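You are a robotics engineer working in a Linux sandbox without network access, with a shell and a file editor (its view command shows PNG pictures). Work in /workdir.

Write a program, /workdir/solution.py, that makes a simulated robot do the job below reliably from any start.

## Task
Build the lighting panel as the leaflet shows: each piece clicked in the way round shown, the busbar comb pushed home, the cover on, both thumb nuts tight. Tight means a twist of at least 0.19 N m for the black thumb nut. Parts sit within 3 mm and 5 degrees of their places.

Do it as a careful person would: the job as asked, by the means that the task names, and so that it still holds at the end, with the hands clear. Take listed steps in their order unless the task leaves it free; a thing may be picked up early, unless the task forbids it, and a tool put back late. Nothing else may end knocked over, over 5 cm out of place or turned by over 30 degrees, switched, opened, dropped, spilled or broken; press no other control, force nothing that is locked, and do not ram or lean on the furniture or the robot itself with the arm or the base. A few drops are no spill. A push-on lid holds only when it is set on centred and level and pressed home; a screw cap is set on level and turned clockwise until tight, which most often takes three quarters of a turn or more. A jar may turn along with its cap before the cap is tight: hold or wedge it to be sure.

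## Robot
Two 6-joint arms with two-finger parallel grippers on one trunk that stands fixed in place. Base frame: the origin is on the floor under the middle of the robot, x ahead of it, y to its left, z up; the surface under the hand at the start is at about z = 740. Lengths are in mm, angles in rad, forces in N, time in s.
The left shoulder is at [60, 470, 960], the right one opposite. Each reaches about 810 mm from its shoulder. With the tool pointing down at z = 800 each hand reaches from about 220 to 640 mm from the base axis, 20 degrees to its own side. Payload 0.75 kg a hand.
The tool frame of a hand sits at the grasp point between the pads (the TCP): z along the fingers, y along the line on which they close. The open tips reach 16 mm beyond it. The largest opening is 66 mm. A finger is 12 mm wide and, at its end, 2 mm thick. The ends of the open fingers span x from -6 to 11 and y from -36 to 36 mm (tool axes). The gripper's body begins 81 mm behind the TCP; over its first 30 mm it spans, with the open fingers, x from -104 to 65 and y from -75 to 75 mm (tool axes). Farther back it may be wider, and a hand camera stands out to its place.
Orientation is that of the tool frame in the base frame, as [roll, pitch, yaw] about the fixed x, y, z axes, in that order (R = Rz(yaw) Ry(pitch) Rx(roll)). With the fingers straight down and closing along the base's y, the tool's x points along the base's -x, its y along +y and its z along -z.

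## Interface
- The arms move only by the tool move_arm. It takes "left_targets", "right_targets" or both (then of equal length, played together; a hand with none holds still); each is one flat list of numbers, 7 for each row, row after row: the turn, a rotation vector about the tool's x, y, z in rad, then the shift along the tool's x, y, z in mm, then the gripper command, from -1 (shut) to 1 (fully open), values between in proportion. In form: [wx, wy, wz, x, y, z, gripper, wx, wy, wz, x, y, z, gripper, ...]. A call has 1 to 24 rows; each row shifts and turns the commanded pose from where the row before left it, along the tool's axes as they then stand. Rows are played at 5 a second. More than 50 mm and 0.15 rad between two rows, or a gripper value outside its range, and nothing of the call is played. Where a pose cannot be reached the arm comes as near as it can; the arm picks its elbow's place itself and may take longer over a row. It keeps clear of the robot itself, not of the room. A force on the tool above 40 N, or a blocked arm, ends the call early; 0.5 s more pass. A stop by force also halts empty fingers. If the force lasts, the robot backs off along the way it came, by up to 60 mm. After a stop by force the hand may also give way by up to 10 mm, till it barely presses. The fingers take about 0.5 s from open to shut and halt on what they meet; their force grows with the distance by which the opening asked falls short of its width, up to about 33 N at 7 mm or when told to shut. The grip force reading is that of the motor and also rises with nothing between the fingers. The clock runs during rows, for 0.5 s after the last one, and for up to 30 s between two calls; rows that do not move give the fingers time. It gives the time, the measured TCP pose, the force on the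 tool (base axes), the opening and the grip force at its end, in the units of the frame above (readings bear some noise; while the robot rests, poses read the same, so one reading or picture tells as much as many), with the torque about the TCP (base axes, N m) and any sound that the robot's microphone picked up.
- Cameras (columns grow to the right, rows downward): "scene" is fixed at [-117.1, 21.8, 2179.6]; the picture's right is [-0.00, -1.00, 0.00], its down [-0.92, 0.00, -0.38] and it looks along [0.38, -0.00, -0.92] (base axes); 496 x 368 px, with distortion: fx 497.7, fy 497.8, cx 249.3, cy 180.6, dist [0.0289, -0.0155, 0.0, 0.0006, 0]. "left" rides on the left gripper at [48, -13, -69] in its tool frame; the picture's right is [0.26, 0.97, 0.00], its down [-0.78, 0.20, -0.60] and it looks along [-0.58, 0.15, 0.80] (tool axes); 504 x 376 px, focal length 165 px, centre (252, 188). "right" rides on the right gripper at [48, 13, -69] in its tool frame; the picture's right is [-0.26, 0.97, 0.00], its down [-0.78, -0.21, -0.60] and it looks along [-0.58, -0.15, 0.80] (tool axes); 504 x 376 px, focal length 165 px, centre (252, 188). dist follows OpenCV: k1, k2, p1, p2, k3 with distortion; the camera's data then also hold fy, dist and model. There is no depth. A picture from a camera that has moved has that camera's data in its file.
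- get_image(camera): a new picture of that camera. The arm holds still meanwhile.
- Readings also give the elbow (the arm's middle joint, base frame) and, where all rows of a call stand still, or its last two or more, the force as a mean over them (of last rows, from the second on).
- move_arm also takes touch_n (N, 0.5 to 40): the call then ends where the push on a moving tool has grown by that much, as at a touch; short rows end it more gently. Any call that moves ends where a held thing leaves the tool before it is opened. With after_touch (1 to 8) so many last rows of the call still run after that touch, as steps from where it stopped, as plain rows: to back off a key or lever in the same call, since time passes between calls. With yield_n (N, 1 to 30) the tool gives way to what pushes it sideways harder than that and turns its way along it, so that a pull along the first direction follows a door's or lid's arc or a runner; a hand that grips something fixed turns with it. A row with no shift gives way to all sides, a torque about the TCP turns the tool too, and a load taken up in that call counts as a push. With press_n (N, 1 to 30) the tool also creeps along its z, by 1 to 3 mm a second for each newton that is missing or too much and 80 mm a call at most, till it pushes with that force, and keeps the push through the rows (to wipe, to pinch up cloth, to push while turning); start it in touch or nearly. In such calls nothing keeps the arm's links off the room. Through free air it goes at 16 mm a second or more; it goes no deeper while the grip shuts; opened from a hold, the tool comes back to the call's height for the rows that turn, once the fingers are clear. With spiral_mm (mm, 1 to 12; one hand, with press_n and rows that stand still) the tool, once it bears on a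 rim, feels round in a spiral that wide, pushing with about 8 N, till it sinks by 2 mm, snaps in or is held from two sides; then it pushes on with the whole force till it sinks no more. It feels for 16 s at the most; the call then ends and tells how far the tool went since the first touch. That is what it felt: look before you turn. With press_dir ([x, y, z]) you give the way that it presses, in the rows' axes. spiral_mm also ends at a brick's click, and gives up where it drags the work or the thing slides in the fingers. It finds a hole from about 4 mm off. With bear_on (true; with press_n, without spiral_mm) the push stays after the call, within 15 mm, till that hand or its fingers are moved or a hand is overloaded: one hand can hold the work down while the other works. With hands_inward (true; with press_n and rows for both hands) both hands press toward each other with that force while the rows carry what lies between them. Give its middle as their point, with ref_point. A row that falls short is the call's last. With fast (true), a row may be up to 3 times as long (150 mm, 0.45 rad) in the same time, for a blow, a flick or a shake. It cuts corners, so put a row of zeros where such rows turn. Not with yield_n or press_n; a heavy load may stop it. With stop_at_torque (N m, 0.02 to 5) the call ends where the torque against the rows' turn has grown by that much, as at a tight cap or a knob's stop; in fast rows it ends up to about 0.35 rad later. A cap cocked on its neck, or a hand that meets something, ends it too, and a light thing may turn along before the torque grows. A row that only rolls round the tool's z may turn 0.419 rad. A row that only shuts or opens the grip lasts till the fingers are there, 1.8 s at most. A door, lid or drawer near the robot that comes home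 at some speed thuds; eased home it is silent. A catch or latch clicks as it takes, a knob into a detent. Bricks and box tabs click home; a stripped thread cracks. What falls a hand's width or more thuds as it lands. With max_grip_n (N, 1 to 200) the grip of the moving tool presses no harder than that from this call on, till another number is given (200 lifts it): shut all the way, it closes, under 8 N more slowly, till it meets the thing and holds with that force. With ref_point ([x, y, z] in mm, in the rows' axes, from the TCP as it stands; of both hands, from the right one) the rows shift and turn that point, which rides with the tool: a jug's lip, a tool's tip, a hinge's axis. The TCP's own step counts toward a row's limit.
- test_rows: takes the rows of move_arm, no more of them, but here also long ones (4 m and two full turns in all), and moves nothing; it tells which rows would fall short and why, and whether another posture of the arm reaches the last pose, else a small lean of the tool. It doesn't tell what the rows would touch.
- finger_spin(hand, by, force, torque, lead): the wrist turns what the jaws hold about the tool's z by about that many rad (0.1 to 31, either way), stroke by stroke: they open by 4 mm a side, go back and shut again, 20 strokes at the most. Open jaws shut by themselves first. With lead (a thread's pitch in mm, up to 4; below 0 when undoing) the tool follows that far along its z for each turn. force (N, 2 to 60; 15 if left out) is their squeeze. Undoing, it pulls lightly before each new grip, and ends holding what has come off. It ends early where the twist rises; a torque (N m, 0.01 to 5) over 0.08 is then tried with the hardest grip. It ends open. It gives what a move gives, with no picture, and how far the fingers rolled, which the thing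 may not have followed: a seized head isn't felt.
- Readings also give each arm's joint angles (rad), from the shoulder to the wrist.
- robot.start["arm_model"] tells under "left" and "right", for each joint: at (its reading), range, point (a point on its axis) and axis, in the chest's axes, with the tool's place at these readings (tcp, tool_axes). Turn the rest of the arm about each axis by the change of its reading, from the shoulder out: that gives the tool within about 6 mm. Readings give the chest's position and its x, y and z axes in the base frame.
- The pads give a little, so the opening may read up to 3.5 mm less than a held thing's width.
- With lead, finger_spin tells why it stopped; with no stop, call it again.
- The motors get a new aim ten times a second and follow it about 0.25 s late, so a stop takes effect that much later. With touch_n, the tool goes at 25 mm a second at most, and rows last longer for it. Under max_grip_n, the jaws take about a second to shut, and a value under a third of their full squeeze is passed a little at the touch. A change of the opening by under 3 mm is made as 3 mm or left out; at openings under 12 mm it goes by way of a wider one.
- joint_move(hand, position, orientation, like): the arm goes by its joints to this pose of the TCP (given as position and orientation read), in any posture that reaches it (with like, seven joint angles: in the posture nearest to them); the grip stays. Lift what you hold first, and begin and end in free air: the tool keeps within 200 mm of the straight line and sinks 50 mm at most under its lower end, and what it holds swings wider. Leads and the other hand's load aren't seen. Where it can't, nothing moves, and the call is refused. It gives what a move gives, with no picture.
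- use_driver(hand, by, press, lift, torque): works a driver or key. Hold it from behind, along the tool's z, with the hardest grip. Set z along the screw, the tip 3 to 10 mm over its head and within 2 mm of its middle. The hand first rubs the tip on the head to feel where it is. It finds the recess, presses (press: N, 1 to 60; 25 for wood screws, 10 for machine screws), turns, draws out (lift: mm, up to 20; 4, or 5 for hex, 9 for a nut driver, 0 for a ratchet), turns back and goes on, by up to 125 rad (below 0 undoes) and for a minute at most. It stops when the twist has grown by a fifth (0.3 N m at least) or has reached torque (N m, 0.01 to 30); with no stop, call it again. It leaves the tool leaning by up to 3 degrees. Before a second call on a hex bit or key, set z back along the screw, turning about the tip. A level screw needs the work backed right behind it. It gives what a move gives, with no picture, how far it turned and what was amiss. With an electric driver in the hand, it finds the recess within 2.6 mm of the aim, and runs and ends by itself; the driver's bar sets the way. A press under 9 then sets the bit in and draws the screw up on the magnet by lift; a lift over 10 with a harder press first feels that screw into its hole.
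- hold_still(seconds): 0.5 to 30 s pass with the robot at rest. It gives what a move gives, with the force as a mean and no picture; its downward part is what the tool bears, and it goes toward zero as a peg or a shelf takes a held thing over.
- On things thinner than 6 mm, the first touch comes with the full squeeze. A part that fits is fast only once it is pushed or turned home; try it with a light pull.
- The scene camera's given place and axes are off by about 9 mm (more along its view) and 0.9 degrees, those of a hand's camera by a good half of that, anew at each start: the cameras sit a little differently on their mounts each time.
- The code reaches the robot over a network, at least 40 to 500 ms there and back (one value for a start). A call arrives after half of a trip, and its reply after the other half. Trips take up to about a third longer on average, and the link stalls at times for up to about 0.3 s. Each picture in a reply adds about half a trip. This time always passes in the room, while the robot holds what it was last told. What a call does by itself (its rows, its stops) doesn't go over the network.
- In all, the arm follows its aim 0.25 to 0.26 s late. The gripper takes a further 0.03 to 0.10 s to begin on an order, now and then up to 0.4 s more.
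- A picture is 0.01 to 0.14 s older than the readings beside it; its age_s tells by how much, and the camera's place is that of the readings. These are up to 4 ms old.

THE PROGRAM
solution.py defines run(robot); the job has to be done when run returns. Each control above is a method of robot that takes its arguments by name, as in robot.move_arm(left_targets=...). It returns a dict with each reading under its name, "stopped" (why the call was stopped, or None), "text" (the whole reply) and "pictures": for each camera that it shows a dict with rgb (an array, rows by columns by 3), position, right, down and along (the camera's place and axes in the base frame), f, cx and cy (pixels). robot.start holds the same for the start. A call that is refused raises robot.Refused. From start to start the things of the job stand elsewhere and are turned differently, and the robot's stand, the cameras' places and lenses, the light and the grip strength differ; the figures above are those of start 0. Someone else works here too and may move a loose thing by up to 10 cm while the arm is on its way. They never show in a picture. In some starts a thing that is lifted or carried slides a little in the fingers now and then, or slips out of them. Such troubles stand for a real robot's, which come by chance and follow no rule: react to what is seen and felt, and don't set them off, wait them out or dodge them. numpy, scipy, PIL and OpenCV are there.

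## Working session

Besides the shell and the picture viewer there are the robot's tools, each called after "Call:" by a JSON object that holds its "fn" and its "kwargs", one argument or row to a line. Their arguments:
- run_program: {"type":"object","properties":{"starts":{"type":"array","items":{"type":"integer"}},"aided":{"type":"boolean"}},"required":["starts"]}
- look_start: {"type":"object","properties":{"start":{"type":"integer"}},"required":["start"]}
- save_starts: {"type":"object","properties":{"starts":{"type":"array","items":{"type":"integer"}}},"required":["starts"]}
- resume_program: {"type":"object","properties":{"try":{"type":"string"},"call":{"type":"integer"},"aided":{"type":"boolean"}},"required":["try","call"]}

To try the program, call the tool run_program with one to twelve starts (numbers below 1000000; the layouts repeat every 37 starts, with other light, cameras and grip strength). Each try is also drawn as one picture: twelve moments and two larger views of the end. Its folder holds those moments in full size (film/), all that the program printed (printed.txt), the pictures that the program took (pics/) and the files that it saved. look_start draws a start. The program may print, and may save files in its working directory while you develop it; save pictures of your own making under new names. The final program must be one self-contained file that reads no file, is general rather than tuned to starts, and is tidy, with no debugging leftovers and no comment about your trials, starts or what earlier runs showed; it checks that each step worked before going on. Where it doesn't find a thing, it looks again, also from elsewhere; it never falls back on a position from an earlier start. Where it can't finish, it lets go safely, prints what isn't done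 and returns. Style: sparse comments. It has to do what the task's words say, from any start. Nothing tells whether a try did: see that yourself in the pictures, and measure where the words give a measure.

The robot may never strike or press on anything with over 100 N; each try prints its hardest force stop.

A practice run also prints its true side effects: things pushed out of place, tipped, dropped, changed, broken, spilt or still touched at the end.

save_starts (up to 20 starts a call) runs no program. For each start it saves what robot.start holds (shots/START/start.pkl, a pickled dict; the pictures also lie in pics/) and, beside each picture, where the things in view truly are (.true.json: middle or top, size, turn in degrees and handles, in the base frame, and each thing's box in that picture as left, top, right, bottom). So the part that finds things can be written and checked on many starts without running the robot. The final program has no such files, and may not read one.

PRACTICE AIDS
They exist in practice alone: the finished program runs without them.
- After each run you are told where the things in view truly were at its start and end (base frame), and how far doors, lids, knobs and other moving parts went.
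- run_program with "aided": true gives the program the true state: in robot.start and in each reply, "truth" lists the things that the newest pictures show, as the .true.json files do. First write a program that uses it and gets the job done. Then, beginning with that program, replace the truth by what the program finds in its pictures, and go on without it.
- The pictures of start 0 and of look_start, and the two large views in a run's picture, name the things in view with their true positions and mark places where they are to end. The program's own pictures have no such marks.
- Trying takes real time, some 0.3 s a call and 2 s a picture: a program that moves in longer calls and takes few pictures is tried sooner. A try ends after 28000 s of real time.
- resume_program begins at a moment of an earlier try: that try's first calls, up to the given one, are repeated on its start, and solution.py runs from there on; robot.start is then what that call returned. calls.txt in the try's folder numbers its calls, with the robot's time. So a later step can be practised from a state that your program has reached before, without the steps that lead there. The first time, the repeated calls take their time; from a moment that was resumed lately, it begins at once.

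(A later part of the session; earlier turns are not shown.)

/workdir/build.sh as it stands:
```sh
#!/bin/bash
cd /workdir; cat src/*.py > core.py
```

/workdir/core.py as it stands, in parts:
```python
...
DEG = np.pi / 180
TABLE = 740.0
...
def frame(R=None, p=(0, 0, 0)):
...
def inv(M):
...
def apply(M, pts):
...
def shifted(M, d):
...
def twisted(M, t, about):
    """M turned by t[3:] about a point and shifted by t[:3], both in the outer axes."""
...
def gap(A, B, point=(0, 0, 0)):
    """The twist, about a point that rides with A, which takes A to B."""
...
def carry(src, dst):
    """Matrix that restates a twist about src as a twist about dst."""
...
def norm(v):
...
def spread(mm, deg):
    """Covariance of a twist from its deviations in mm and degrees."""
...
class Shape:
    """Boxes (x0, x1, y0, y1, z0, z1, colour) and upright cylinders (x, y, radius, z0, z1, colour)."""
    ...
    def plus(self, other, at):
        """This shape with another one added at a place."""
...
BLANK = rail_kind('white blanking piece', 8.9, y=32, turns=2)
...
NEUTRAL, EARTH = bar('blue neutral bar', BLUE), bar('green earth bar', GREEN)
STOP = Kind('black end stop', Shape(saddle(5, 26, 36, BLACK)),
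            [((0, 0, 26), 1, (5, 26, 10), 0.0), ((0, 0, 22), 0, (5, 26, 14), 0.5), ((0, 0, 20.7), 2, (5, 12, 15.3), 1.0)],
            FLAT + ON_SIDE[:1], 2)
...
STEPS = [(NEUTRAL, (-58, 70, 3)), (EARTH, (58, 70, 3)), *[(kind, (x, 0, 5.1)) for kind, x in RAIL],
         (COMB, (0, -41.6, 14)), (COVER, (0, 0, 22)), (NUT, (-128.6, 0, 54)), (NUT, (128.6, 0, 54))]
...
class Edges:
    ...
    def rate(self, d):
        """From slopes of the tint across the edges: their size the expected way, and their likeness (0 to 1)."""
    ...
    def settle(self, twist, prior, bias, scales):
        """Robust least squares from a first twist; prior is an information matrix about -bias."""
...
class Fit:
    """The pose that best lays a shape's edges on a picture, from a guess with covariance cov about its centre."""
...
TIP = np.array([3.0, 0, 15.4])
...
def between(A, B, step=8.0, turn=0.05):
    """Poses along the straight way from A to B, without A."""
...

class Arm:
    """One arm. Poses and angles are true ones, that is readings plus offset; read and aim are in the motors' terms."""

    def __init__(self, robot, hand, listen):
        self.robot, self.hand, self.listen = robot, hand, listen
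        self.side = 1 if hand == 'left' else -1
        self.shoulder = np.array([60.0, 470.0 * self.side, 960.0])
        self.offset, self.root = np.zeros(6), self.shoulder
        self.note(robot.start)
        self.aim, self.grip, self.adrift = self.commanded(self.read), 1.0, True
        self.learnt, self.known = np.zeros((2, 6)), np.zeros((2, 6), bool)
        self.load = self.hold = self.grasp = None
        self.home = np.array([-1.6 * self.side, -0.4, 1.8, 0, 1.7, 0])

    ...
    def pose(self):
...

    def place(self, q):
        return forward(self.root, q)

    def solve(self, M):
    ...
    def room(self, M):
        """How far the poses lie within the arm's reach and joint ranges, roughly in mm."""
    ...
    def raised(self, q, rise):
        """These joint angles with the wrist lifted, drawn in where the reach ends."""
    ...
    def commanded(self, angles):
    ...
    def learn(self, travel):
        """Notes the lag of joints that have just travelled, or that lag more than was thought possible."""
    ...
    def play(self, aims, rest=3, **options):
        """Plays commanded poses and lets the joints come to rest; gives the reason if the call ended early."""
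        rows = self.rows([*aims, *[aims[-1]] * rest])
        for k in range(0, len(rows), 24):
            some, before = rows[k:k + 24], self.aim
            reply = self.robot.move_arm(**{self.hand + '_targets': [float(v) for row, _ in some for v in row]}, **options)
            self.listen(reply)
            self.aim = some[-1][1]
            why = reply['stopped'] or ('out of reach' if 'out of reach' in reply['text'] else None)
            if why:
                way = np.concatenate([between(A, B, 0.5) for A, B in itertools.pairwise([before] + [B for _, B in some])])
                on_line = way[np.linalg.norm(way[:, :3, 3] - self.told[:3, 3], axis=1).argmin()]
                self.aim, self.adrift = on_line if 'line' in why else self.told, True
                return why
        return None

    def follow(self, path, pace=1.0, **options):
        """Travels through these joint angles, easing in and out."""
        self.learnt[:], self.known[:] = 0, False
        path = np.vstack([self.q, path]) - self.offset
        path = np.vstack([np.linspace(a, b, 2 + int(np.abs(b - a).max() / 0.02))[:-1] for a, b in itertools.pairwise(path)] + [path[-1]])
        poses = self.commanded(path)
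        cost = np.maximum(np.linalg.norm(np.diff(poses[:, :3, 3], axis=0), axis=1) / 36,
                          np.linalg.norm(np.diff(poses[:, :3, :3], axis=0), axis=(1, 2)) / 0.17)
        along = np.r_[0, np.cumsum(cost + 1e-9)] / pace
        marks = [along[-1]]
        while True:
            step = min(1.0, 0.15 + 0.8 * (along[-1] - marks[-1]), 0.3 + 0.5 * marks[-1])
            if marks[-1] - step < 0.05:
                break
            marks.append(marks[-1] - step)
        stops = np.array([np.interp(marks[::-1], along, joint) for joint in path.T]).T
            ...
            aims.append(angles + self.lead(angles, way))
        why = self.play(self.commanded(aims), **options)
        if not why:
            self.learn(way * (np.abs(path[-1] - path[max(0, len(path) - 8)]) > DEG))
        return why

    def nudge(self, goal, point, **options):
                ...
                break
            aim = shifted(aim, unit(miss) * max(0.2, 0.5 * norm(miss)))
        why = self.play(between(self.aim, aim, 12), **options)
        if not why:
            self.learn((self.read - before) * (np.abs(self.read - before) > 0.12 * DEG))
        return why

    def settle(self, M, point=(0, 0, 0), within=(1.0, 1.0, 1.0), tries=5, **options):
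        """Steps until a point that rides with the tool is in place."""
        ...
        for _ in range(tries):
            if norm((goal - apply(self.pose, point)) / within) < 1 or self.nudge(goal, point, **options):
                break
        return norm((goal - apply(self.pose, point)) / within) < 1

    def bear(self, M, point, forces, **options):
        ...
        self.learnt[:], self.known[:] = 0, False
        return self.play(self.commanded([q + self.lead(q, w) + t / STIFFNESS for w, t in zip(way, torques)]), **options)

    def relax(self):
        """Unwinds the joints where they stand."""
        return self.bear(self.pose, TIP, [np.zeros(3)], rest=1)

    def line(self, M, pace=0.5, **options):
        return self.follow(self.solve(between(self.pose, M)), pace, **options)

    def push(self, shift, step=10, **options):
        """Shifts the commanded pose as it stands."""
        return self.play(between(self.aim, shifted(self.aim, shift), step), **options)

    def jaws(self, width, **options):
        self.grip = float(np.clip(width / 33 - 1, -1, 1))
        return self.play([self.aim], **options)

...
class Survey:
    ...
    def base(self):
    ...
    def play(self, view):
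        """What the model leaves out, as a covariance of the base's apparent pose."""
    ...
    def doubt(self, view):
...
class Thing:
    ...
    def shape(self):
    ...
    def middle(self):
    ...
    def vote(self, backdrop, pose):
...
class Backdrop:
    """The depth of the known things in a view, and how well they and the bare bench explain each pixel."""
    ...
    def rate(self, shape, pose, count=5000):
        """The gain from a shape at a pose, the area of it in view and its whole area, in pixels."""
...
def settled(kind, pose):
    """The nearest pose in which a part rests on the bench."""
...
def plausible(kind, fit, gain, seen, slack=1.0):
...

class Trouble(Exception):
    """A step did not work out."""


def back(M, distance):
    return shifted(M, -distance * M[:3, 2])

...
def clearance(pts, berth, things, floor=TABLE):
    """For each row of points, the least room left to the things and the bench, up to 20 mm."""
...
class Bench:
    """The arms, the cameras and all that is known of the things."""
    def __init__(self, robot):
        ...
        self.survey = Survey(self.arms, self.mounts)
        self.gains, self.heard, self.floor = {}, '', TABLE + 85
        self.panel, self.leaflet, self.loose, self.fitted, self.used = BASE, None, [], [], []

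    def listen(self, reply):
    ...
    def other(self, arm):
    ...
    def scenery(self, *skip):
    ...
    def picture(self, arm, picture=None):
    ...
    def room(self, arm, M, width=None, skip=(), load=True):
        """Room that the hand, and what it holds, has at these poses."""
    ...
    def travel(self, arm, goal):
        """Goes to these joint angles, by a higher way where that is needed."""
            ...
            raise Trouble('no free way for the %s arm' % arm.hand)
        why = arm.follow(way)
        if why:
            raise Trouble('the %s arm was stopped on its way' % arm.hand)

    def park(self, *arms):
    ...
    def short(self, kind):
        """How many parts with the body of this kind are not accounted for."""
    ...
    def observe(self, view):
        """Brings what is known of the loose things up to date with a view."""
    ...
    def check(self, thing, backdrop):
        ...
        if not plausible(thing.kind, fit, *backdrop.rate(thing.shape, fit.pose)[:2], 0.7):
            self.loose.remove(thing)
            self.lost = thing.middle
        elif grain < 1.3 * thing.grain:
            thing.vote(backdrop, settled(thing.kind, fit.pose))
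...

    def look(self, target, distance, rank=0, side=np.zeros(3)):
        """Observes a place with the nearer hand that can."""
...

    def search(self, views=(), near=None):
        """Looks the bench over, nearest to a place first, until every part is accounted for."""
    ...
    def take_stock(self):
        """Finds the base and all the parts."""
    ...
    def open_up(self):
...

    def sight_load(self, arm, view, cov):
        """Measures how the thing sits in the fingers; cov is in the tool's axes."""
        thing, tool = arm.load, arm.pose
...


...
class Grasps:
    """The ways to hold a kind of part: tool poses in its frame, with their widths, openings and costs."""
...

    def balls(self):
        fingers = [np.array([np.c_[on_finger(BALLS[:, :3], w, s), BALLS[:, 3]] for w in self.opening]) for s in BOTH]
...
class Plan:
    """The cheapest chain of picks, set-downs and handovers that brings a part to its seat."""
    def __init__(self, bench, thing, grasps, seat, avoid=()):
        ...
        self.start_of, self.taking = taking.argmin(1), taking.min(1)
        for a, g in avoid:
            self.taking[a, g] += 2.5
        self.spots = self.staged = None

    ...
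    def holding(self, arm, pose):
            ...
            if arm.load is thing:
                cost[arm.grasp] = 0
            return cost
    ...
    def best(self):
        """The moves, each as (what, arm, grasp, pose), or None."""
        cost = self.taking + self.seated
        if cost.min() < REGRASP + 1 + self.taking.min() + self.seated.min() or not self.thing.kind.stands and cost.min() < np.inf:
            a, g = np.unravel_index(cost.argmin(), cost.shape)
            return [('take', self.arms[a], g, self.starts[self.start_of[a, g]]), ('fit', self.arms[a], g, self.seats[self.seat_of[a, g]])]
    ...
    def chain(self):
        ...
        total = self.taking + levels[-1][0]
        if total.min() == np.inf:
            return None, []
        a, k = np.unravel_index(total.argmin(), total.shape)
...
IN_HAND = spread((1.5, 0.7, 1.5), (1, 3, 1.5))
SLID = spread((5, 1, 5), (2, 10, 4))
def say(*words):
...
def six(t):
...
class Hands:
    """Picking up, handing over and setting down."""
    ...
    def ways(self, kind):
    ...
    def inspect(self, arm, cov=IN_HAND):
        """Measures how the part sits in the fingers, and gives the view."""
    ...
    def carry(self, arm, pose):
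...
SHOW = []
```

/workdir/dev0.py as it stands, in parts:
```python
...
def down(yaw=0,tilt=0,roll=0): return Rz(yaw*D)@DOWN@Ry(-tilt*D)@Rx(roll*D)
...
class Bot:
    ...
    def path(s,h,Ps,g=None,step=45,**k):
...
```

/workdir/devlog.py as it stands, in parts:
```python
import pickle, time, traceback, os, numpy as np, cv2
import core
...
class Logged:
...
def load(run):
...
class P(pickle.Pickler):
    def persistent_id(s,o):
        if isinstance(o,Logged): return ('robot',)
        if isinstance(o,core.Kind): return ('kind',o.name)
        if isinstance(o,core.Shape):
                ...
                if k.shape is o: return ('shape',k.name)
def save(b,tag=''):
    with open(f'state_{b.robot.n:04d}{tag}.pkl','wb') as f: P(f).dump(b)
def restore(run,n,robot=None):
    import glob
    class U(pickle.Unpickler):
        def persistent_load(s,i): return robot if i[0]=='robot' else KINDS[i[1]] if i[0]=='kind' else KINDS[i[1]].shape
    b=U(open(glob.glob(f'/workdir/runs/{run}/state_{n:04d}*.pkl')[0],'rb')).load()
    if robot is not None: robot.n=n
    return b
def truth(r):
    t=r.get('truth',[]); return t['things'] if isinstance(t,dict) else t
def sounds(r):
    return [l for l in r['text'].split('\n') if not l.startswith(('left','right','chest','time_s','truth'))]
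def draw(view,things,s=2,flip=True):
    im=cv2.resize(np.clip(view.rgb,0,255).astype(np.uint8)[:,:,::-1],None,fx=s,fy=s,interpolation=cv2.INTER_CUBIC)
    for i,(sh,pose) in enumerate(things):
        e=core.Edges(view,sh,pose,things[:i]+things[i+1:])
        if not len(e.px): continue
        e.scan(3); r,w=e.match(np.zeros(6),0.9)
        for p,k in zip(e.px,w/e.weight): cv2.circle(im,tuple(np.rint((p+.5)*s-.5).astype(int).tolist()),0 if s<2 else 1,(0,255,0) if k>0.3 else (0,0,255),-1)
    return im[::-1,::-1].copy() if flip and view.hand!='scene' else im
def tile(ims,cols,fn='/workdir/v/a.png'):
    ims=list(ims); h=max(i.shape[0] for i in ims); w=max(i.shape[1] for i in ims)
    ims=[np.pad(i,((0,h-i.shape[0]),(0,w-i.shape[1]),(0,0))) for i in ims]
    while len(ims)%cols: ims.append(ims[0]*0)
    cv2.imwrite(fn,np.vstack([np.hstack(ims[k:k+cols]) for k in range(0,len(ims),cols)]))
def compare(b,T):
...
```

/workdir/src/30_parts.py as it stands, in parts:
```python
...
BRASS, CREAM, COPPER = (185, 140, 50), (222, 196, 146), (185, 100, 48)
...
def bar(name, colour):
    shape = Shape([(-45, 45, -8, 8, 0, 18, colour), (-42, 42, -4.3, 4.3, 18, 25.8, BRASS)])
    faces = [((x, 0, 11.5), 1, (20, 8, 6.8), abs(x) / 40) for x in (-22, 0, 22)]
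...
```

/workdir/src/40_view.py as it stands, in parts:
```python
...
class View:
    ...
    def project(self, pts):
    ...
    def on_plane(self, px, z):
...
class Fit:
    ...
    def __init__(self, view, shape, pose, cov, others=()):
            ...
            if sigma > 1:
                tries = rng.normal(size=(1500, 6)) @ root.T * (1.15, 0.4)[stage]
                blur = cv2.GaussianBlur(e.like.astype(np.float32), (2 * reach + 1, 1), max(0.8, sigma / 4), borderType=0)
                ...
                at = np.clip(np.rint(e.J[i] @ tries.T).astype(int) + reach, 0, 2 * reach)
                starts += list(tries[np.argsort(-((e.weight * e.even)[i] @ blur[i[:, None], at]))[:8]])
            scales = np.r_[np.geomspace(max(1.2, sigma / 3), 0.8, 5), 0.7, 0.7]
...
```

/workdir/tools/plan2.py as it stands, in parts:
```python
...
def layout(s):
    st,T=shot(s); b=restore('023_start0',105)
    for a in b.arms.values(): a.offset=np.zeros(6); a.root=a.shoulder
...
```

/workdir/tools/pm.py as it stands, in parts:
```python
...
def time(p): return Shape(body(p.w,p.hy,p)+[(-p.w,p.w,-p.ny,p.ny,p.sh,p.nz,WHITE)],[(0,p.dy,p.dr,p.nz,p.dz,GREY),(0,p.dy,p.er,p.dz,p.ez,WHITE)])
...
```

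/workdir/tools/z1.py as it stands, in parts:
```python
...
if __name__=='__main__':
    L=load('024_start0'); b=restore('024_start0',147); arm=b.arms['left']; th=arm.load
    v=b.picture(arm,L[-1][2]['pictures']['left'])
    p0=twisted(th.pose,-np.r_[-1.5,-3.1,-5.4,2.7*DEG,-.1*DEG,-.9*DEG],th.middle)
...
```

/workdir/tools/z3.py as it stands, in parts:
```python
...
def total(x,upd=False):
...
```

View /workdir/v/a.png

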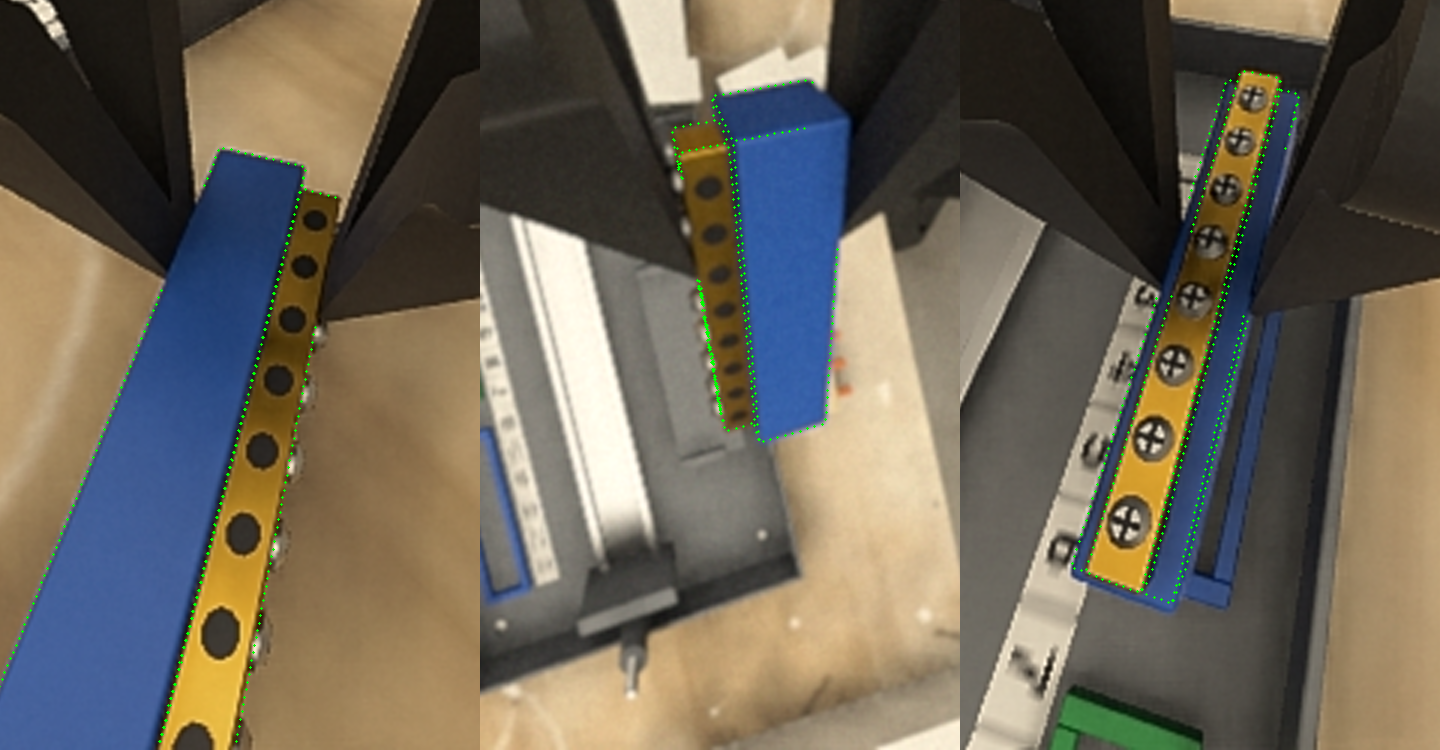

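```bash
cd /workdir && cat > tools/z4.py <<'EOF'
from z1 import *
L=load('024_start0'); p=L[-1][2]['pictures']['left']; im=np.asarray(p['rgb'])[:,:,::-1]
def crop(x0,y0,n=44,s=16):
    c=cv2.resize(im[y0:y0+n,x0:x0+n],None,fx=s,fy=s,interpolation=cv2.INTER_CUBIC)
    for k in range(0,n,5):
        cv2.line(c,(k*s+s//2,0),(k*s+s//2,8),(0,255,0)); cv2.line(c,(0,k*s+s//2),(8,k*s+s//2),(0,255,0))
        cv2.putText(c,str(x0+k),(k*s,22),0,.4,(0,255,0)); cv2.putText(c,str(y0+k),(10,k*s+12),0,.4,(0,255,0))
    return c
tile([crop(262,40),crop(220,190)],2)
EOF
cd tools && python z4.py
```

```text
(no output)
```

View /workdir/v/a.png

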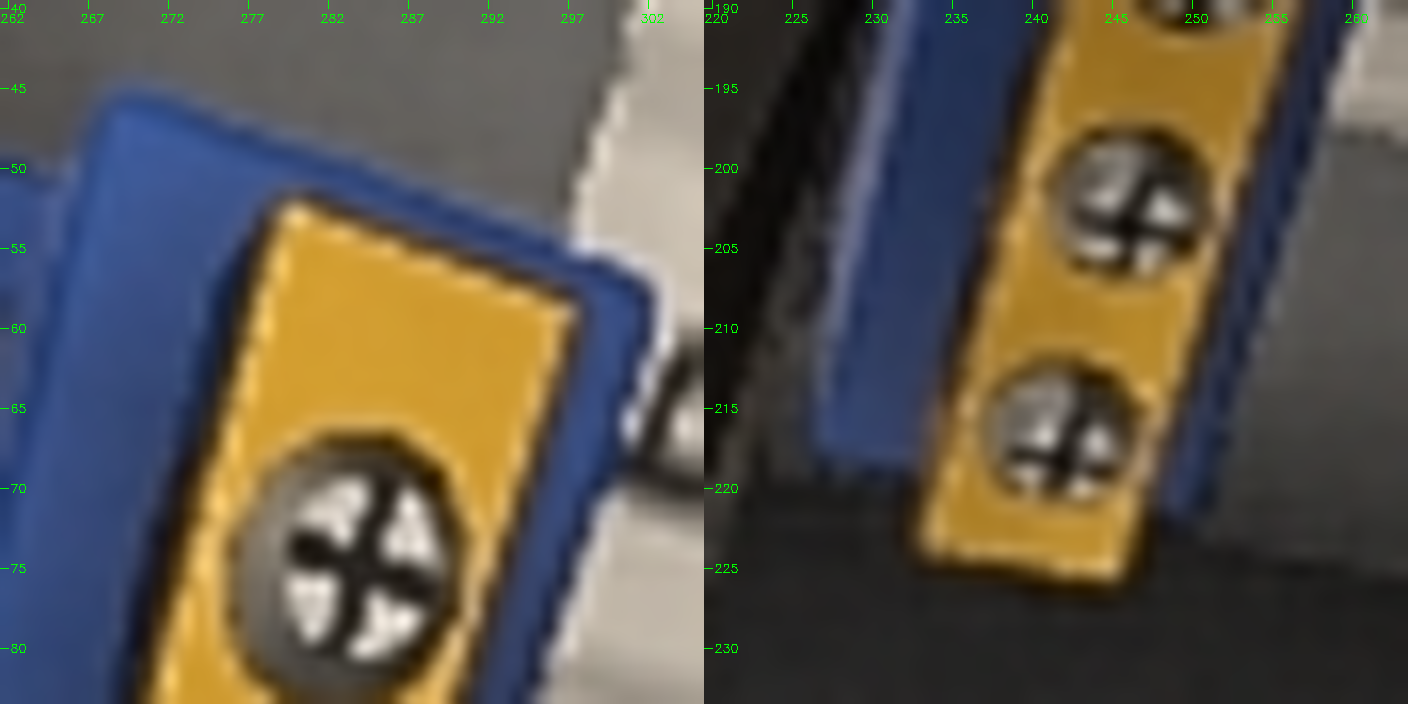

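```bash
cd /workdir && cat > tools/z5.py <<'EOF'
from z1 import *
from scipy.optimize import least_squares
L=load('024_start0'); b=restore('024_start0',147); arm=b.arms['left']; v=b.picture(arm,L[-1][2]['pictures']['left']); th=arm.load
px=np.array([(268.3,44.5),(303,56.8),(278.6,51.3),(298,58.3),(226.3,218.3),(250.5,222.3),(232.7,224),(246,226),(283,75.3),(241.7,216.3),(245.9,202.2)])
sx=np.sign(apply(inv(th.pose),v.on_plane(px[0],th.middle[2]))[0]); print(sx)
def res(x):
    bw,bl,h,pitch=x[6:]; P=twisted(th.pose,x[:6],th.middle)
    pts=np.array([(45,8,h),(45,-8,h),(bl,bw,26),(bl,-bw,26),(-45,8,h),(-45,-8,h),(-bl,bw,26),(-bl,-bw,26),(3.5*pitch,0,26),(-3.5*pitch,0,26),(-2.5*pitch,0,26)])*[sx[0],sx[1],1]
    return np.r_[(v.project(apply(P,pts))[0]-px).ravel(),(h-18)*0.3]
r=least_squares(res,np.r_[np.zeros(6),4,42,18,10]); print(r.x[6:],r.fun.round(1)); P=twisted(th.pose,r.x[:6],th.middle)
G=Grasps(NEUTRAL).pose[141]; print(six(gap(inv(G),inv(arm.pose)@P,G[:3,3])), apply(inv(b.survey.base),P[:3,3]))
EOF
cd tools && python z5.py
```

```text
[1. 1. 1.]
[ 3.98 41.75 17.38 10.05] [-0.6 -0.2  0.5  0.4  0.   0.1  0.2  0.1 -0.1 -0.1 -0.2  0.1  0.1  0.  -0.1  0.2 -0.3 -0.3  0.2  0.   0.2 -0.4 -0.2]
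[ 3.43  0.22  1.66  0.88 -0.34  0.35] [-56.74  67.94  23.11]
```

```bash
cd /workdir && python - <<'EOF'
p='src/30_parts.py'; s=open(p).read()
s=s.replace("Shape([(-45, 45, -8, 8, 0, 18, colour), (-42, 42, -4.3, 4.3, 18, 25.8, BRASS)])","Shape([(-45, 45, -8, 8, 0, 18, colour), (-42, 42, -4, 4, 18, 26, BRASS)],\n                  [(x, 0, 3, 26, 26.2, (85, 80, 72)) for x in range(-35, 36, 10)])")
open(p,'w').write(s)
EOF
./build.sh; cat > tools/z6.py <<'EOF'
from z1 import *
L=load('024_start0'); b=restore('024_start0',147)
V=[]; last=None
for n,k,r in L:
    if n=='get_image':
        b.listen(last); arm=b.arms[k['camera']]; V.append((b.picture(arm,r['pictures'][arm.hand]),arm.pose))
    else: last=r
G=Grasps(NEUTRAL); rng=np.random.default_rng(1); S=NEUTRAL.shape
for (v,T),g in list(zip(V,(245,245,245,343,343,141,141)))[1:]:
    out=[]; t0=time.time()
    for k in range(12):
        A=carry(T[:3,3],apply(T@inv(G.pose[g]),S.centre))@np.kron(np.eye(2),T[:3,:3])
        p=T@inv(G.pose[g]); p=twisted(p,A@np.linalg.cholesky(IN_HAND)@rng.normal(size=6),apply(p,S.centre))
        f=Fit(v,S,p,A@SLID@A.T,b.scenery(*b.loose)); out.append(np.r_[six(gap(inv(G.pose[g]),inv(T)@f.pose,G.pose[g][:3,3])),f.share])
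    out=np.array(out); m=np.median(out,0); print(m,'bad',(np.abs(out-m)[:,:6].max(1)>1).sum(),'sd',out.std(0),'%.2fs'%((time.time()-t0)/12))
EOF
cd tools && python z6.py
```

```text
[-1.87 -0.09  2.06 -2.17  2.12 -0.87  0.67] bad 2 sd [0.72 0.09 0.58 1.04 0.66 0.1  0.02] 0.03s
[-1.23 -0.32  1.92 -3.22  1.25 -0.75  0.61] bad 0 sd [0.22 0.03 0.16 0.19 0.25 0.03 0.  ] 0.02s
[-2.41 -0.6   4.22 -0.6   2.51  0.21  0.5 ] bad 0 sd [0.07 0.03 0.08 0.09 0.07 0.18 0.  ] 0.02s
[-1.28 -0.16  3.29 -0.34  1.67  0.37  0.53] bad 0 sd [0.08 0.02 0.08 0.14 0.09 0.36 0.01] 0.02s
[ 1.7  -0.41  2.34 -0.04  2.15 -0.96  0.39] bad 3 sd [0.33 0.3  0.45 0.74 0.36 0.43 0.01] 0.01s
[ 3.25  0.27  1.9  -0.84 -0.04  0.21  0.51] bad 0 sd [0.   0.01 0.01 0.08 0.01 0.02 0.  ] 0.03s
```

```bash
cd /workdir && python - <<'EOF'
p='src/40_view.py'; s=open(p).read()
s=s.replace("size=(1500, 6)","size=(3000, 6)").replace("@ blur[i[:, None], at]))[:8]]","@ blur[i[:, None], at]))[:12]]")
open(p,'w').write(s)
EOF
cat > src/92_fit.py <<'EOF'
# ---------------------------------------------------------------- fitting

class Seating:
    """Brings a held part into its seat and presses it home."""

    def __init__(self, hands, arm, local):
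        self.hands, self.bench, self.arm, self.local = hands, hands.bench, arm, local
        self.seat = self.bench.survey.base @ local
        self.axes = self.bench.survey.base[:3, :3]

    def sight(self, view=None):
        bench, arm = self.bench, self.arm
        view = view or self.hands.inspect(arm)
        fit = Fit(view, bench.panel, bench.survey.base, bench.survey.doubt(view), [(arm.load.shape, arm.load.pose)])
        SHOW[-1][1].append((bench.panel, fit.pose))
        self.seat = fit.pose @ self.local
        say('   panel', fit.share, six(fit.twist), 'miss', self.miss6)

    @property
    def foot(self):
        return self.arm.hold[:3, 3]

    @property
    def miss(self):
        return (self.arm.load.pose[:3, 3] - self.seat[:3, 3]) @ self.axes

    @property
    def miss6(self):
        t = gap(self.seat, self.arm.load.pose)
        return np.r_[t[:3] @ self.axes, t[3:] @ self.axes / DEG]

    def tool(self, *offset):
        return shifted(self.seat, self.axes @ offset) @ inv(self.arm.hold)

    def nudge(self, *offset):
        self.arm.nudge(self.seat[:3, 3] + self.axes @ offset, self.foot)
        say('   nudge', np.array(offset), self.miss6, self.arm.force)

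    def bear(self, force, *offset):
        self.bench.heard = ''
        self.arm.bear(self.tool(*offset), self.foot, [-Z * force * k for k in (0.5, 1)])
        say('   bear', force, np.array(offset), self.miss6, self.arm.force, 'snap' in self.bench.heard)
        return 'snap' in self.bench.heard
EOF
./build.sh
cat > solution.py <<'EOF'
import sys; sys.path.insert(0,'/workdir')
from core import *
from devlog import *
import core
def run(robot):
    robot=Logged(robot); b=restore('024_start0',147,robot); H=Hands(b); arm=b.arms['left']
    try:
        G=H.ways(NEUTRAL).pose[141]; arm.hold=inv(G); b.listen(robot.start)
        local=frame(p=STEPS[0][1]); local=min([local@t for t in NEUTRAL.turns],key=lambda l:norm(gap(b.survey.base@l,arm.load.pose)[3:]))
        S=Seating(H,arm,local); S.sight(H.inspect(arm,SLID))
        arm.line(S.tool(0,0,12)); say(S.miss6); S.nudge(0,0,9); S.sight(); S.nudge(0,0,6); S.nudge(0,0,3); S.nudge(0,0,0); S.sight()
        for f in (4,8,12,16,20,25):
            if S.bear(f,0,0,max(0,S.miss[2])): break
        S.sight(); print(sounds(robot.last),[ (t['centre'],t['yaw']) for t in truth(robot.last) if 'neutral' in t['name']])
        save(b); print('call',robot.n)
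    except Exception: traceback.print_exc(file=sys.stdout); print(sounds(robot.last))
    tile([draw(v,t,2)[150:,200:800] for v,t in core.SHOW],2)
EOF
```

```text
(no output)
```

Call:
{"fn": "resume_program", "kwargs": {
  "try": "024_start0",
  "call": 147,
  "aided": true
}}

```text
start 0: the program ran to its end; ended at 515 s after 15 calls; force stops 0; side effects: lb neutral is still touched; picture: runs/025_start0/film.png
truly, at the start (base frame, mm): busbar comb middle [332.0, 77.0, 748.0], turned 89.0 degrees; white panel cover middle [408.0, 410.0, 766.0], turned -91.0 degrees; blue neutral bar middle [574.0, 322.0, 748.0], turned -150.0 degrees; green earth bar middle [698.0, 419.0, 748.0], turned -154.0 degrees; red main switch middle [504.0, -431.0, 758.0], turned 16.0 degrees; black earth leakage trip middle [407.0, -116.0, 758.0], turned -13.0 degrees; green breaker middle [367.0, -265.0, 778.0], turned -91.0 degrees; green breaker middle [597.0, -148.0, 778.0], turned -80.0 degrees; yellow breaker middle [398.0, -327.0, 778.0], turned -68.0 degrees; blue breaker middle [334.0, -210.0, 778.0], turned -81.0 degrees; blue breaker middle [521.0, -268.0, 778.0], turned -107.0 degrees; grey time switch middle [634.0, -293.0, 758.0], turned -170.0 degrees; white blanking piece middle [320.0, -61.0, 749.0], turned -166.0 degrees; black end stop middle [636.0, -68.0, 745.0], turned -52.0 degrees; black thumb nut middle [766.0, -360.0, 748.0], turned 75.0 degrees; black thumb nut middle [555.0, -335.0, 748.0], turned 175.0 degrees
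truly, at the end (base frame, mm): busbar comb middle [332.0, 77.0, 748.0], turned 89.0 degrees; white panel cover middle [374.0, 470.0, 766.0], turned -94.0 degrees; blue neutral bar middle [545.0, 133.0, 756.0], turned 90.0 degrees; green earth bar middle [698.0, 419.0, 748.0], turned -154.0 degrees; red main switch middle [504.0, -431.0, 758.0], turned 16.0 degrees; black earth leakage trip middle [407.0, -116.0, 758.0], turned -13.0 degrees; green breaker middle [367.0, -265.0, 778.0], turned -91.0 degrees; green breaker middle [597.0, -148.0, 778.0], turned -80.0 degrees; yellow breaker middle [398.0, -327.0, 778.0], turned -68.0 degrees; blue breaker middle [334.0, -210.0, 778.0], turned -81.0 degrees; blue breaker middle [521.0, -268.0, 778.0], turned -107.0 degrees; grey time switch middle [634.0, -293.0, 758.0], turned -170.0 degrees; white blanking piece middle [320.0, -61.0, 749.0], turned -166.0 degrees; black end stop middle [636.0, -68.0, 745.0], turned -52.0 degrees; black thumb nut middle [766.0, -360.0, 748.0], turned 75.0 degrees; black thumb nut middle [555.0, -335.0, 748.0], turned 175.0 degrees
   held 0.5 [-0.5 -3.4 -1.5  0.1  0.9 -0.3] 14.9
   panel 0.54 [-0.1 -1.3 -0.5  0.1  0.3 -0.1] miss [-0.1 -3.  20.5 -1.1  3.9 -1.2]
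[ 0.6 -2.   9.8 -0.4  0.5 -0.3]
   nudge [0 0 9] [-0.5 -1.5  7.1 -0.3  0.1 -0.2] [ 7.2 -4.8  0.1]
   held 0.52 [ 0.  -0.  -0.1  0.  -0.2  0.1] 14.9
   panel 0.47 [ 0.2 -1.4 -0.1  0.2  0.2 -0.1] miss [-0.6 -1.7  6.5 -0.1 -0.  -0.2]
   nudge [0 0 6] [ 0.2 -0.5  5.   0.3 -0.3 -0.2] [ 5.5 -2.9  0.5]
   nudge [0 0 3] [ 0.2  0.2  3.7  0.6 -0.5 -0.3] [ 0.7 -0.6  0.1]
   nudge [0 0 0] [ 0.8  1.5  3.6  0.8 -0.8 -0.2] [ 0.4 -1.7  1.9]
   held 0.57 [-0.  -0.   0.1 -0.1  0.2  0.1] 14.9
   panel 0.46 [ 0.6 -1.6 -0.4  0.2  0.2 -0.1] miss [ 0.6  1.   4.   0.6 -0.9 -0.1]
   bear 4 [0. 0. 4.] [-0.7 -1.9  1.4 -0.1  0.2 -0.1] [-2.2  0.7  4.1] False
   bear 8 [0.  0.  1.4] [-0.3 -1.5 -0.2 -0.1  0.  -0.2] [ 5.2 -2.4  7.7] False
   bear 12 [0 0 0] [-0.4 -1.3 -0.6 -0.1  0.2 -0.2] [-1.4  0.3 13.4] False
   bear 16 [0 0 0] [-0.4 -1.2 -0.9 -0.2  0.2 -0.2] [ 1.7 -0.8 18.6] False
   bear 20 [0 0 0] [-0.4 -1.  -1.2 -0.2  0.3 -0.2] [ 4.2 -3.4 22.3] False
   bear 25 [0 0 0] [ 0.  -0.4 -2.2  0.2  0.1 -0.2] [ 8.7 -5.1 25.6] True
   held 0.55 [ 0.3 -0.3  1.  -1.5  0.8  0.3] 14.9
   panel 0.42 [ 1.1 -1.7 -1.3  0.1  0.2 -0. ] miss [ 0.7 -0.7 -0.3 -0.6 -1.4  0. ]
['taken'] [([545.0, 133.0, 756.0], 90.0)]
call 162
```

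```bash
cd /workdir && python - <<'EOF'
p='src/50_arm.py'; s=open(p).read()
s=s.replace('''class Arm:
''','''class Trouble(Exception):
    """A step did not work out."""


class Arm:
''',1)
s=s.replace("self.load = self.hold = self.grasp = None","self.load = self.hold = self.span = None")
s=s.replace('''lets the joints come to rest; gives the reason if the call ended early."""''','''lets the joints come to rest."""''')
s=s.replace('''                return why
        return None

    def follow''','''                raise Trouble('the %s arm was stopped: %s' % (self.hand, why))
            if self.emptied:
                raise Trouble('the %s slipped out of the fingers' % self.load.kind.name)

    def follow''')
s=s.replace('''    def place(self, q):''','''    @property
    def emptied(self):
        return self.load is not None and self.width < 0.6 * self.span - 2

    def place(self, q):''')
s=s.replace('''        why = self.play(self.commanded(aims), **options)
        if not why:
            self.learn(way * (np.abs(path[-1] - path[max(0, len(path) - 8)]) > DEG))
        return why
''','''        self.play(self.commanded(aims), **options)
        self.learn(way * (np.abs(path[-1] - path[max(0, len(path) - 8)]) > DEG))
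''')
s=s.replace('''        why = self.play(between(self.aim, aim, 12), **options)
        if not why:
            self.learn((self.read - before) * (np.abs(self.read - before) > 0.12 * DEG))
        return why
''','''        self.play(between(self.aim, aim, 12), **options)
        self.learn((self.read - before) * (np.abs(self.read - before) > 0.12 * DEG))
''')
s=s.replace('''within) < 1 or self.nudge(goal, point, **options):
                break
        return norm((goal - apply(self.pose, point)) / within) < 1
''','''within) < 1:
                break
            self.nudge(goal, point, **options)
''')
for n in ("self.play(self.commanded([q + self.lead","self.bear(self.pose, TIP","self.follow(self.solve(between","self.play(between(self.aim, shifted","self.play([self.aim]"):
    s=s.replace("return "+n,n)
open(p,'w').write(s)

p='src/70_bench.py'; s=open(p).read()
s=s.replace('''class Trouble(Exception):
    """A step did not work out."""


''','')
s=s.replace('''        why = arm.follow(way)
        if why:
            raise Trouble('the %s arm was stopped on its way' % arm.hand)
''','''        arm.follow(way)
''')
s=s[:s.index("\n    def sight_load")]+"\n\n"
open(p,'w').write(s)

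p='src/80_plan.py'; s=open(p).read()
s=s.replace("cost[arm.grasp] = 0","cost[g.nearest(inv(arm.hold))] = 0")
s=s.replace('''    def balls(self):''','''    def nearest(self, G):
        return (np.linalg.norm(self.pose[:, :3, 3] - G[:3, 3], axis=1) + 40 * np.linalg.norm(self.pose[:, :3, :3] - G[:3, :3], axis=(1, 2))).argmin()

    def balls(self):''')
s=s.replace('''        """The moves, each as (what, arm, grasp, pose), or None."""
        cost = self.taking + self.seated
''','''        """The moves, each as (what, arm, grasp, pose), or None."""
        cost = self.taking + self.seated
        self.cost = cost.min()
''')
s=s.replace('''        if total.min() == np.inf:
''','''        self.cost = total.min()
        if self.cost == np.inf:
''')
s=s.replace('''        for a, g in avoid:
            self.taking[a, g] += 2.5
''','''        for arm, G in avoid:
            self.seated[self.arms.index(arm)] += 3.0 * (np.linalg.norm(grasps.pose[:, :3, :3] - G[:3, :3], axis=(1, 2)) < 0.4)
''')
open(p,'w').write(s)
EOF
cat > src/90_job.py <<'EOF'
# ---------------------------------------------------------------- handling

ON_BENCH = spread((4, 4, 1.2), (0.4, 0.4, 3))
IN_HAND = spread((1.5, 0.7, 1.5), (1, 3, 1.5))
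SLID = spread((5, 1, 5), (2, 10, 4))
SHOW = []


def say(*words):
    print(*[np.round(w, 1) if isinstance(w, np.ndarray) else round(float(w), 2) if isinstance(w, (float, np.floating)) else w for w in words])


def six(t):
    return np.r_[t[:3], t[3:] / DEG]


class Hands:
    """Picking up, handing over and setting down."""

    def __init__(self, bench):
        self.bench, self.grasps = bench, {}

    def ways(self, kind):
        if kind not in self.grasps:
            self.grasps[kind] = Grasps(kind)
        return self.grasps[kind]

    def close_in(self, arm, thing, g, pose):
        """Moves in from behind a grasp and shuts the fingers on the part."""
        ways = self.ways(thing.kind)
        G = ways.pose[g]
        M = pose @ G
        arm.grip = ways.opening[g] / 33 - 1
        arm.line(back(M, 17))
        arm.settle(back(M, 15), TIP, 3.0, 2)
        arm.settle(M, TIP, 1.3, 3)
        err = six(gap(M, arm.pose, TIP))
        hold = inv(arm.pose) @ pose
        hold[1, 3] -= apply(hold, G[:3, 3])[1]
        arm.jaws(0, rest=1)
        say('   in', err, 'width', arm.width, ways.width[g])
        if not -4.5 < arm.width - ways.width[g] < 3:
            arm.jaws(ways.opening[g], rest=1)
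            arm.line(back(M, 45))
            raise Trouble('the fingers missed the %s' % thing.kind.name)
        arm.load, arm.hold, arm.span = thing, hold, arm.width

    def take(self, arm, thing, g, pose):
        bench, kind = self.bench, thing.kind
        bench.park(bench.other(arm))
        arm.grip = 1.0
        M = back(pose @ self.ways(kind).pose[g], 45)
        bench.travel(arm, arm.raised(arm.solve(M), max(0.0, TABLE + 75 - M[2, 3])))
        view, before = bench.picture(arm), thing.pose
        bench.observe(view)
        if thing not in bench.loose or thing.kind is not kind or norm(gap(before, thing.pose)[3:]) > 0.3:
            raise Trouble('the %s is not as it was' % kind.name)
        fit = Fit(view, thing.shape, thing.pose @ inv(before) @ pose, ON_BENCH, bench.scenery(thing))
        gain, seen, whole = Backdrop(view, bench.scenery(thing)).rate(thing.shape, fit.pose)
        say('   look', fit.share, gain / max(seen, 1), seen / max(whole, 1), six(gap(pose, fit.pose)), thing.margin)
        SHOW.append((view, [(thing.shape, fit.pose)]))
        if not plausible(kind, fit, gain, seen, 0.7):
            bench.forget(thing)
            raise Trouble('the %s is not where it was' % kind.name)
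        self.close_in(arm, thing, g, fit.pose)
        arm.line(shifted(arm.pose, Z * 28))
        self.inspect(arm)

    def inspect(self, arm):
        """Measures how the part sits in the fingers, and gives the view."""
        bench, thing, tool = self.bench, arm.load, arm.pose
        view, kind = bench.picture(arm), thing.kind
        A = carry(tool[:3, 3], thing.middle) @ np.kron(np.eye(2), tool[:3, :3])
        fits = [Fit(view, thing.shape, tool @ arm.hold, A @ cov @ A.T, bench.scenery(thing)) for cov in (IN_HAND, SLID)]
        fit = fits[int(fits[1].share > fits[0].share + 0.03)]
        thing.vote(Backdrop(view, []), fit.pose)
        say('   held', fits[0].share, fits[1].share, six(fit.twist), arm.width, thing.margin)
        SHOW.append((view, [(thing.shape, fit.pose)]))
        arm.hold = inv(tool) @ thing.pose
        if thing.kind is not kind or not np.allclose(thing.pose, fit.pose):
            raise Trouble('the %s was mistaken' % kind.name)
        return view

    def carry(self, arm, pose):
        M = pose @ inv(arm.hold)
        if arm.room(M) < -2:
            raise Trouble('the %s cannot be carried there' % arm.load.kind.name)
        self.bench.travel(arm, arm.solve(M))
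        return self.inspect(arm)

    def release(self, arm, extra=14):
        arm.relax()
        arm.load = None
        arm.jaws(arm.width + extra, rest=1)
        arm.line(back(arm.pose, 42))

    def lay(self, arm, thing, g, pose):
        bench = self.bench
        bench.park(bench.other(arm))
        bench.observe(self.carry(arm, shifted(pose, Z * 25)))
        M, middle = pose @ inv(arm.hold), apply(arm.hold, thing.shape.centre)
        if bench.room(arm, M[None], load=False)[0] < -1.5 or clearance(apply(pose, thing.kind.skin)[None], 0.0, bench.scenery(thing), 0)[0] < 2:
            raise Trouble('no room to set the %s down' % thing.kind.name)
        arm.line(shifted(M, Z * 5))
        for depth in (1, 3, 5):
            goal = apply(shifted(M, -Z * depth), middle)
            arm.nudge(np.r_[apply(arm.pose, middle)[:2], goal[2]], middle)
            if apply(arm.pose, middle)[2] > goal[2] + 1.5:
                break
        say('   down', depth, six(gap(M, arm.pose, middle)), arm.force)
        self.release(arm)
        thing.pose = settled(thing.kind, thing.pose)

    def receive(self, arm, thing, g, pose):
        bench, ways, giver = self.bench, self.ways(thing.kind), self.bench.other(arm)
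        bench.park(arm)
        self.carry(giver, pose)
        arm.grip = ways.opening[g] / 33 - 1
        bench.travel(arm, arm.solve(back(thing.pose @ ways.pose[g], 45)))
        self.close_in(arm, thing, g, thing.pose)
        self.release(giver)
        bench.park(giver)
        self.inspect(arm)


EOF
cat > src/92_fit.py <<'EOF'
# ---------------------------------------------------------------- fitting

FEELERS = np.array([(0, 0), (0, -1), (0, 1), (1, 0), (-1, 0), (1, -1), (-1, -1), (-1, 1), (1, 1), (0, -2), (0, 2), (2, 0), (-2, 0)]) * 1.1


class Seating:
    """Brings a held part into its seat. Offsets and misses are in the base's axes."""

    def __init__(self, hands, arm, seat):
        self.hands, self.bench, self.arm, self.seat = hands, hands.bench, arm, seat
        self.local, self.axes = inv(self.bench.survey.base) @ seat, self.bench.survey.base[:3, :3]

    @property
    def foot(self):
        return self.arm.hold[:3, 3]

    @property
    def miss(self):
        t = gap(self.seat, self.arm.pose @ self.arm.hold)
        return np.r_[t[:3] @ self.axes, t[3:] @ self.axes / DEG]

    def tool(self, offset):
        return shifted(self.seat, self.axes @ offset) @ inv(self.arm.hold)

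    def sight(self, view=None):
        """Measures the part and the seat in one picture."""
        bench, thing = self.bench, self.arm.load
        view = view or self.hands.inspect(self.arm)
        fit = Fit(view, bench.panel, bench.survey.base, bench.survey.doubt(view), [(thing.shape, thing.pose)])
        SHOW[-1][1].append((bench.panel, fit.pose))
        self.seat = fit.pose @ self.local
        say('   panel', fit.share, six(fit.twist), 'miss', self.miss)

    def arrive(self, offset):
        self.bench.park(self.bench.other(self.arm))
        self.sight(self.hands.carry(self.arm, shifted(self.seat, self.axes @ offset)))

    def hover(self, offset, within=(1.2, 1.2, 2.0)):
        M = self.tool(offset)
        if np.abs(self.miss[3:]).max() > 0.6 or norm(self.miss[:3] - offset) > 14:
            self.arm.line(M)
        self.arm.settle(M, self.foot, np.abs(self.axes @ within), 4)
        say('   hover', np.array(offset), self.miss)

    def bear(self, force, offset):
        self.arm.bear(self.tool(offset), self.foot, [-Z * force * k for k in (0.5, 1)])
        say('   bear', force, np.array(offset), self.miss, self.arm.force)

    def feel(self, level, centre=(0, 0), tight=(9, 9)):
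        """Slides the part about under a light push until it has sunk below a level, near enough the centre."""
        trim = np.zeros(2)
        for spot in FEELERS + centre:
            for _ in range(3):
                self.bear(2.5, np.r_[spot + trim, max(self.miss[2] - 2, level - 3)])
                off = spot - self.miss[:2]
                if self.miss[2] < level and (np.abs(off) < tight).all():
                    return True
                if norm(off) < 0.5:
                    break
                trim = np.clip(trim + off, -9, 9)
        return False

    def click(self):
        """Presses ever harder until the part snaps in."""
        for force in (7, 13, 18, 23, 28, 33):
            if 'snap' not in self.bench.heard:
                self.bear(force, np.r_[self.miss[:2], np.clip(self.miss[2], -1, 2)])
        return 'snap' in self.bench.heard

    def clip_in(self, way):
        """Follows the offsets of a way in and clicks the part home."""
        self.arrive(way[0])
        for offset in way[1:]:
            self.hover(offset)
            self.sight()
        self.bench.heard = ''
        beside = way[-1][0] > 0
        for shift in (0, 1, -1):
            self.hover((shift, 0, 7), (0.9, 0.9, 2.5))
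            self.arm.nudge(self.seat[:3, 3] + self.axes @ (shift, 0, 1), self.foot)
            if self.feel(2.2, (shift, 0), (0.9 if beside else 9, 9)) and self.click():
                self.arm.relax()
                self.sight()
                return
            self.arm.relax()
            self.sight()
        self.arm.line(self.tool(way[0]))
        raise Trouble('the %s did not click in' % self.arm.load.kind.name)


def way_in(kind):
    if kind in (NEUTRAL, EARTH):
        return [(0, 0, 20), (0, 0, 9)]
    if kind is STOP:
        return [(4, 0, 75), (2.5, 0, 55), (1.5, 0, 10)]
    return [(7 if kind is BLANK else 12, 0, 20), (2.5, 0, 10)]


class Fitter:
    """Does the job, step by step."""

    def __init__(self, robot):
        self.bench = Bench(robot)
        self.hands = Hands(self.bench)
        self.step = 0

    def plan(self, kind, at, avoid):
        bench = self.bench
        if bench.short(kind) > 0:
            bench.search(near=bench.lost)
        things = [t for t in bench.loose if t.kind is kind]
        held = [t for t in things if any(arm.load is t for arm in bench.arms.values())]
        plans = [Plan(bench, thing, self.hands.ways(kind), bench.survey.base @ frame(p=at), avoid) for thing in held or things]
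        options = [(moves, plan) for plan in plans if (moves := plan.best())]
        if not options:
            raise Trouble('found no way to bring the %s' % kind.name)
        moves, plan = min(options, key=lambda o: o[1].cost)
        return plan.thing, moves[bool(held):]

    def fit(self, arm, thing, g, seat):
        seating = Seating(self.hands, arm, seat)
        seating.clip_in(way_in(thing.kind))
        self.bench.loose.remove(thing)
        self.bench.fitted.append(thing.kind)
        self.bench.panel = self.bench.panel.plus(thing.shape, seating.local[:3, 3])
        self.step += 1
        self.hands.release(arm, 9)

    def recover(self):
        for arm in self.bench.arms.values():
            if arm.emptied:
                self.bench.forget(arm.load)
                arm.load = None
            if arm.adrift:
                arm.push(Z * 30)

    def advance(self):
        """Does the next step."""
        step, avoid = self.step, []
        acts = {'take': self.hands.take, 'set': self.hands.lay, 'pass': self.hands.receive, 'fit': self.fit}
        for attempt in range(8):
            try:
                thing, moves = self.plan(*STEPS[step], avoid)
                for what, arm, g, pose in moves:
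                    say(' ', what, arm.hand, g, self.bench.robot.n, 'tilt', np.arccos(-(pose @ self.hands.ways(thing.kind).pose[g])[2, 2]) / DEG)
                    acts[what](arm, thing, g, pose)
            except Trouble as trouble:
                say('TROUBLE', trouble, self.bench.robot.n)
                self.recover()
            if self.step > step:
                return
        raise Trouble('the %s could not be fitted' % STEPS[step][0].name)
EOF
python - <<'EOF'
p='/workdir/src/70_bench.py'; s=open(p).read()
s=s.replace('''            self.loose.remove(thing)
            self.lost = thing.middle
''','''            self.forget(thing)
''')
s=s.replace('''    def look(self, target''','''    def forget(self, thing):
        say('   forget', thing.kind.name, thing.middle)
        self.loose.remove(thing)
        self.lost = thing.middle

    def look(self, target''')
s=s.replace("self.gains, self.heard, self.floor = {}, '', TABLE + 85","self.gains, self.heard, self.floor, self.lost = {}, '', TABLE + 85, None")
open(p,'w').write(s)
p='/workdir/devlog.py'; s=open(p).read()
s=s.replace('''        if isinstance(o,core.Kind)''','''        if isinstance(o,core.Grasps): return ('grasps',o.kind.name)
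        if isinstance(o,core.Kind)''')
s=s.replace("return robot if i[0]=='robot' else","return robot if i[0]=='robot' else None if i[0]=='grasps' else")
s=s.replace('''def save(b,tag=''):
    with open(f'state_{b.robot.n:04d}{tag}.pkl','wb') as f: P(f).dump(b)''','''def save(b,tag=''):
    with open(f'state_{b.robot.n:04d}{tag}.pkl','wb') as f: P(f).dump(b)
def fitter(robot,run=None,n=0):
    F=core.Fitter.__new__(core.Fitter)
    if run is None: F.__init__(robot); return F
    b=F.bench=restore(run,n,robot); F.hands=core.Hands(b); F.step=len(b.fitted)
    if not b.used: b.open_up(); b.lost=None
    b.panel=core.BASE
    for k,at in core.STEPS[:F.step]: b.panel=b.panel.plus(k.shape,at)
    return F
def dump_views(first=0):
    os.makedirs('views',exist_ok=True)
    for i,(v,t) in enumerate(core.SHOW): cv2.imwrite('views/%03d.jpg'%(first+i),draw(v,t,2),[1,85])
    n=first+len(core.SHOW); core.SHOW.clear(); return n
class Tee:
    """full log to a file, short lines to stdout"""
    def __init__(s): s.o=sys.stdout; s.f=open('log.txt','w'); s.buf=''; sys.stdout=s
    def write(s,t):
        s.f.write(t); s.f.flush(); s.buf+=t
        while '\\n' in s.buf:
            l,s.buf=s.buf.split('\\n',1)
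            if not l.startswith(' '): s.o.write(l[:200]+'\\n')
    def flush(s): pass''').replace("import pickle,","import sys, pickle,")
open(p,'w').write(s)
EOF
./build.sh
cat > solution.py <<'EOF'
import sys; sys.path.insert(0,'/workdir')
from core import *
from devlog import *
FROM=('023_start0',105); UNTIL=5
def run(robot):
    robot=Logged(robot); Tee(); F=fitter(robot,*FROM); nv=0
    try:
        if not F.bench.used: F.bench.take_stock(); save(F.bench)
        while F.step<UNTIL:
            print(' == step',F.step,STEPS[F.step][0].name,'call',robot.n,'view',nv,'cpu %.0f'%time.process_time())
            F.advance(); save(F.bench,'_%d'%F.step); nv=dump_views(nv)
    except Exception: print('FAILED',traceback.format_exc()[-900:].replace('\n ','\n.'))
    dump_views(nv); print('step',F.step,'call',robot.n,'cpu %.0f'%time.process_time())
EOF
```

```text
(no output)
```

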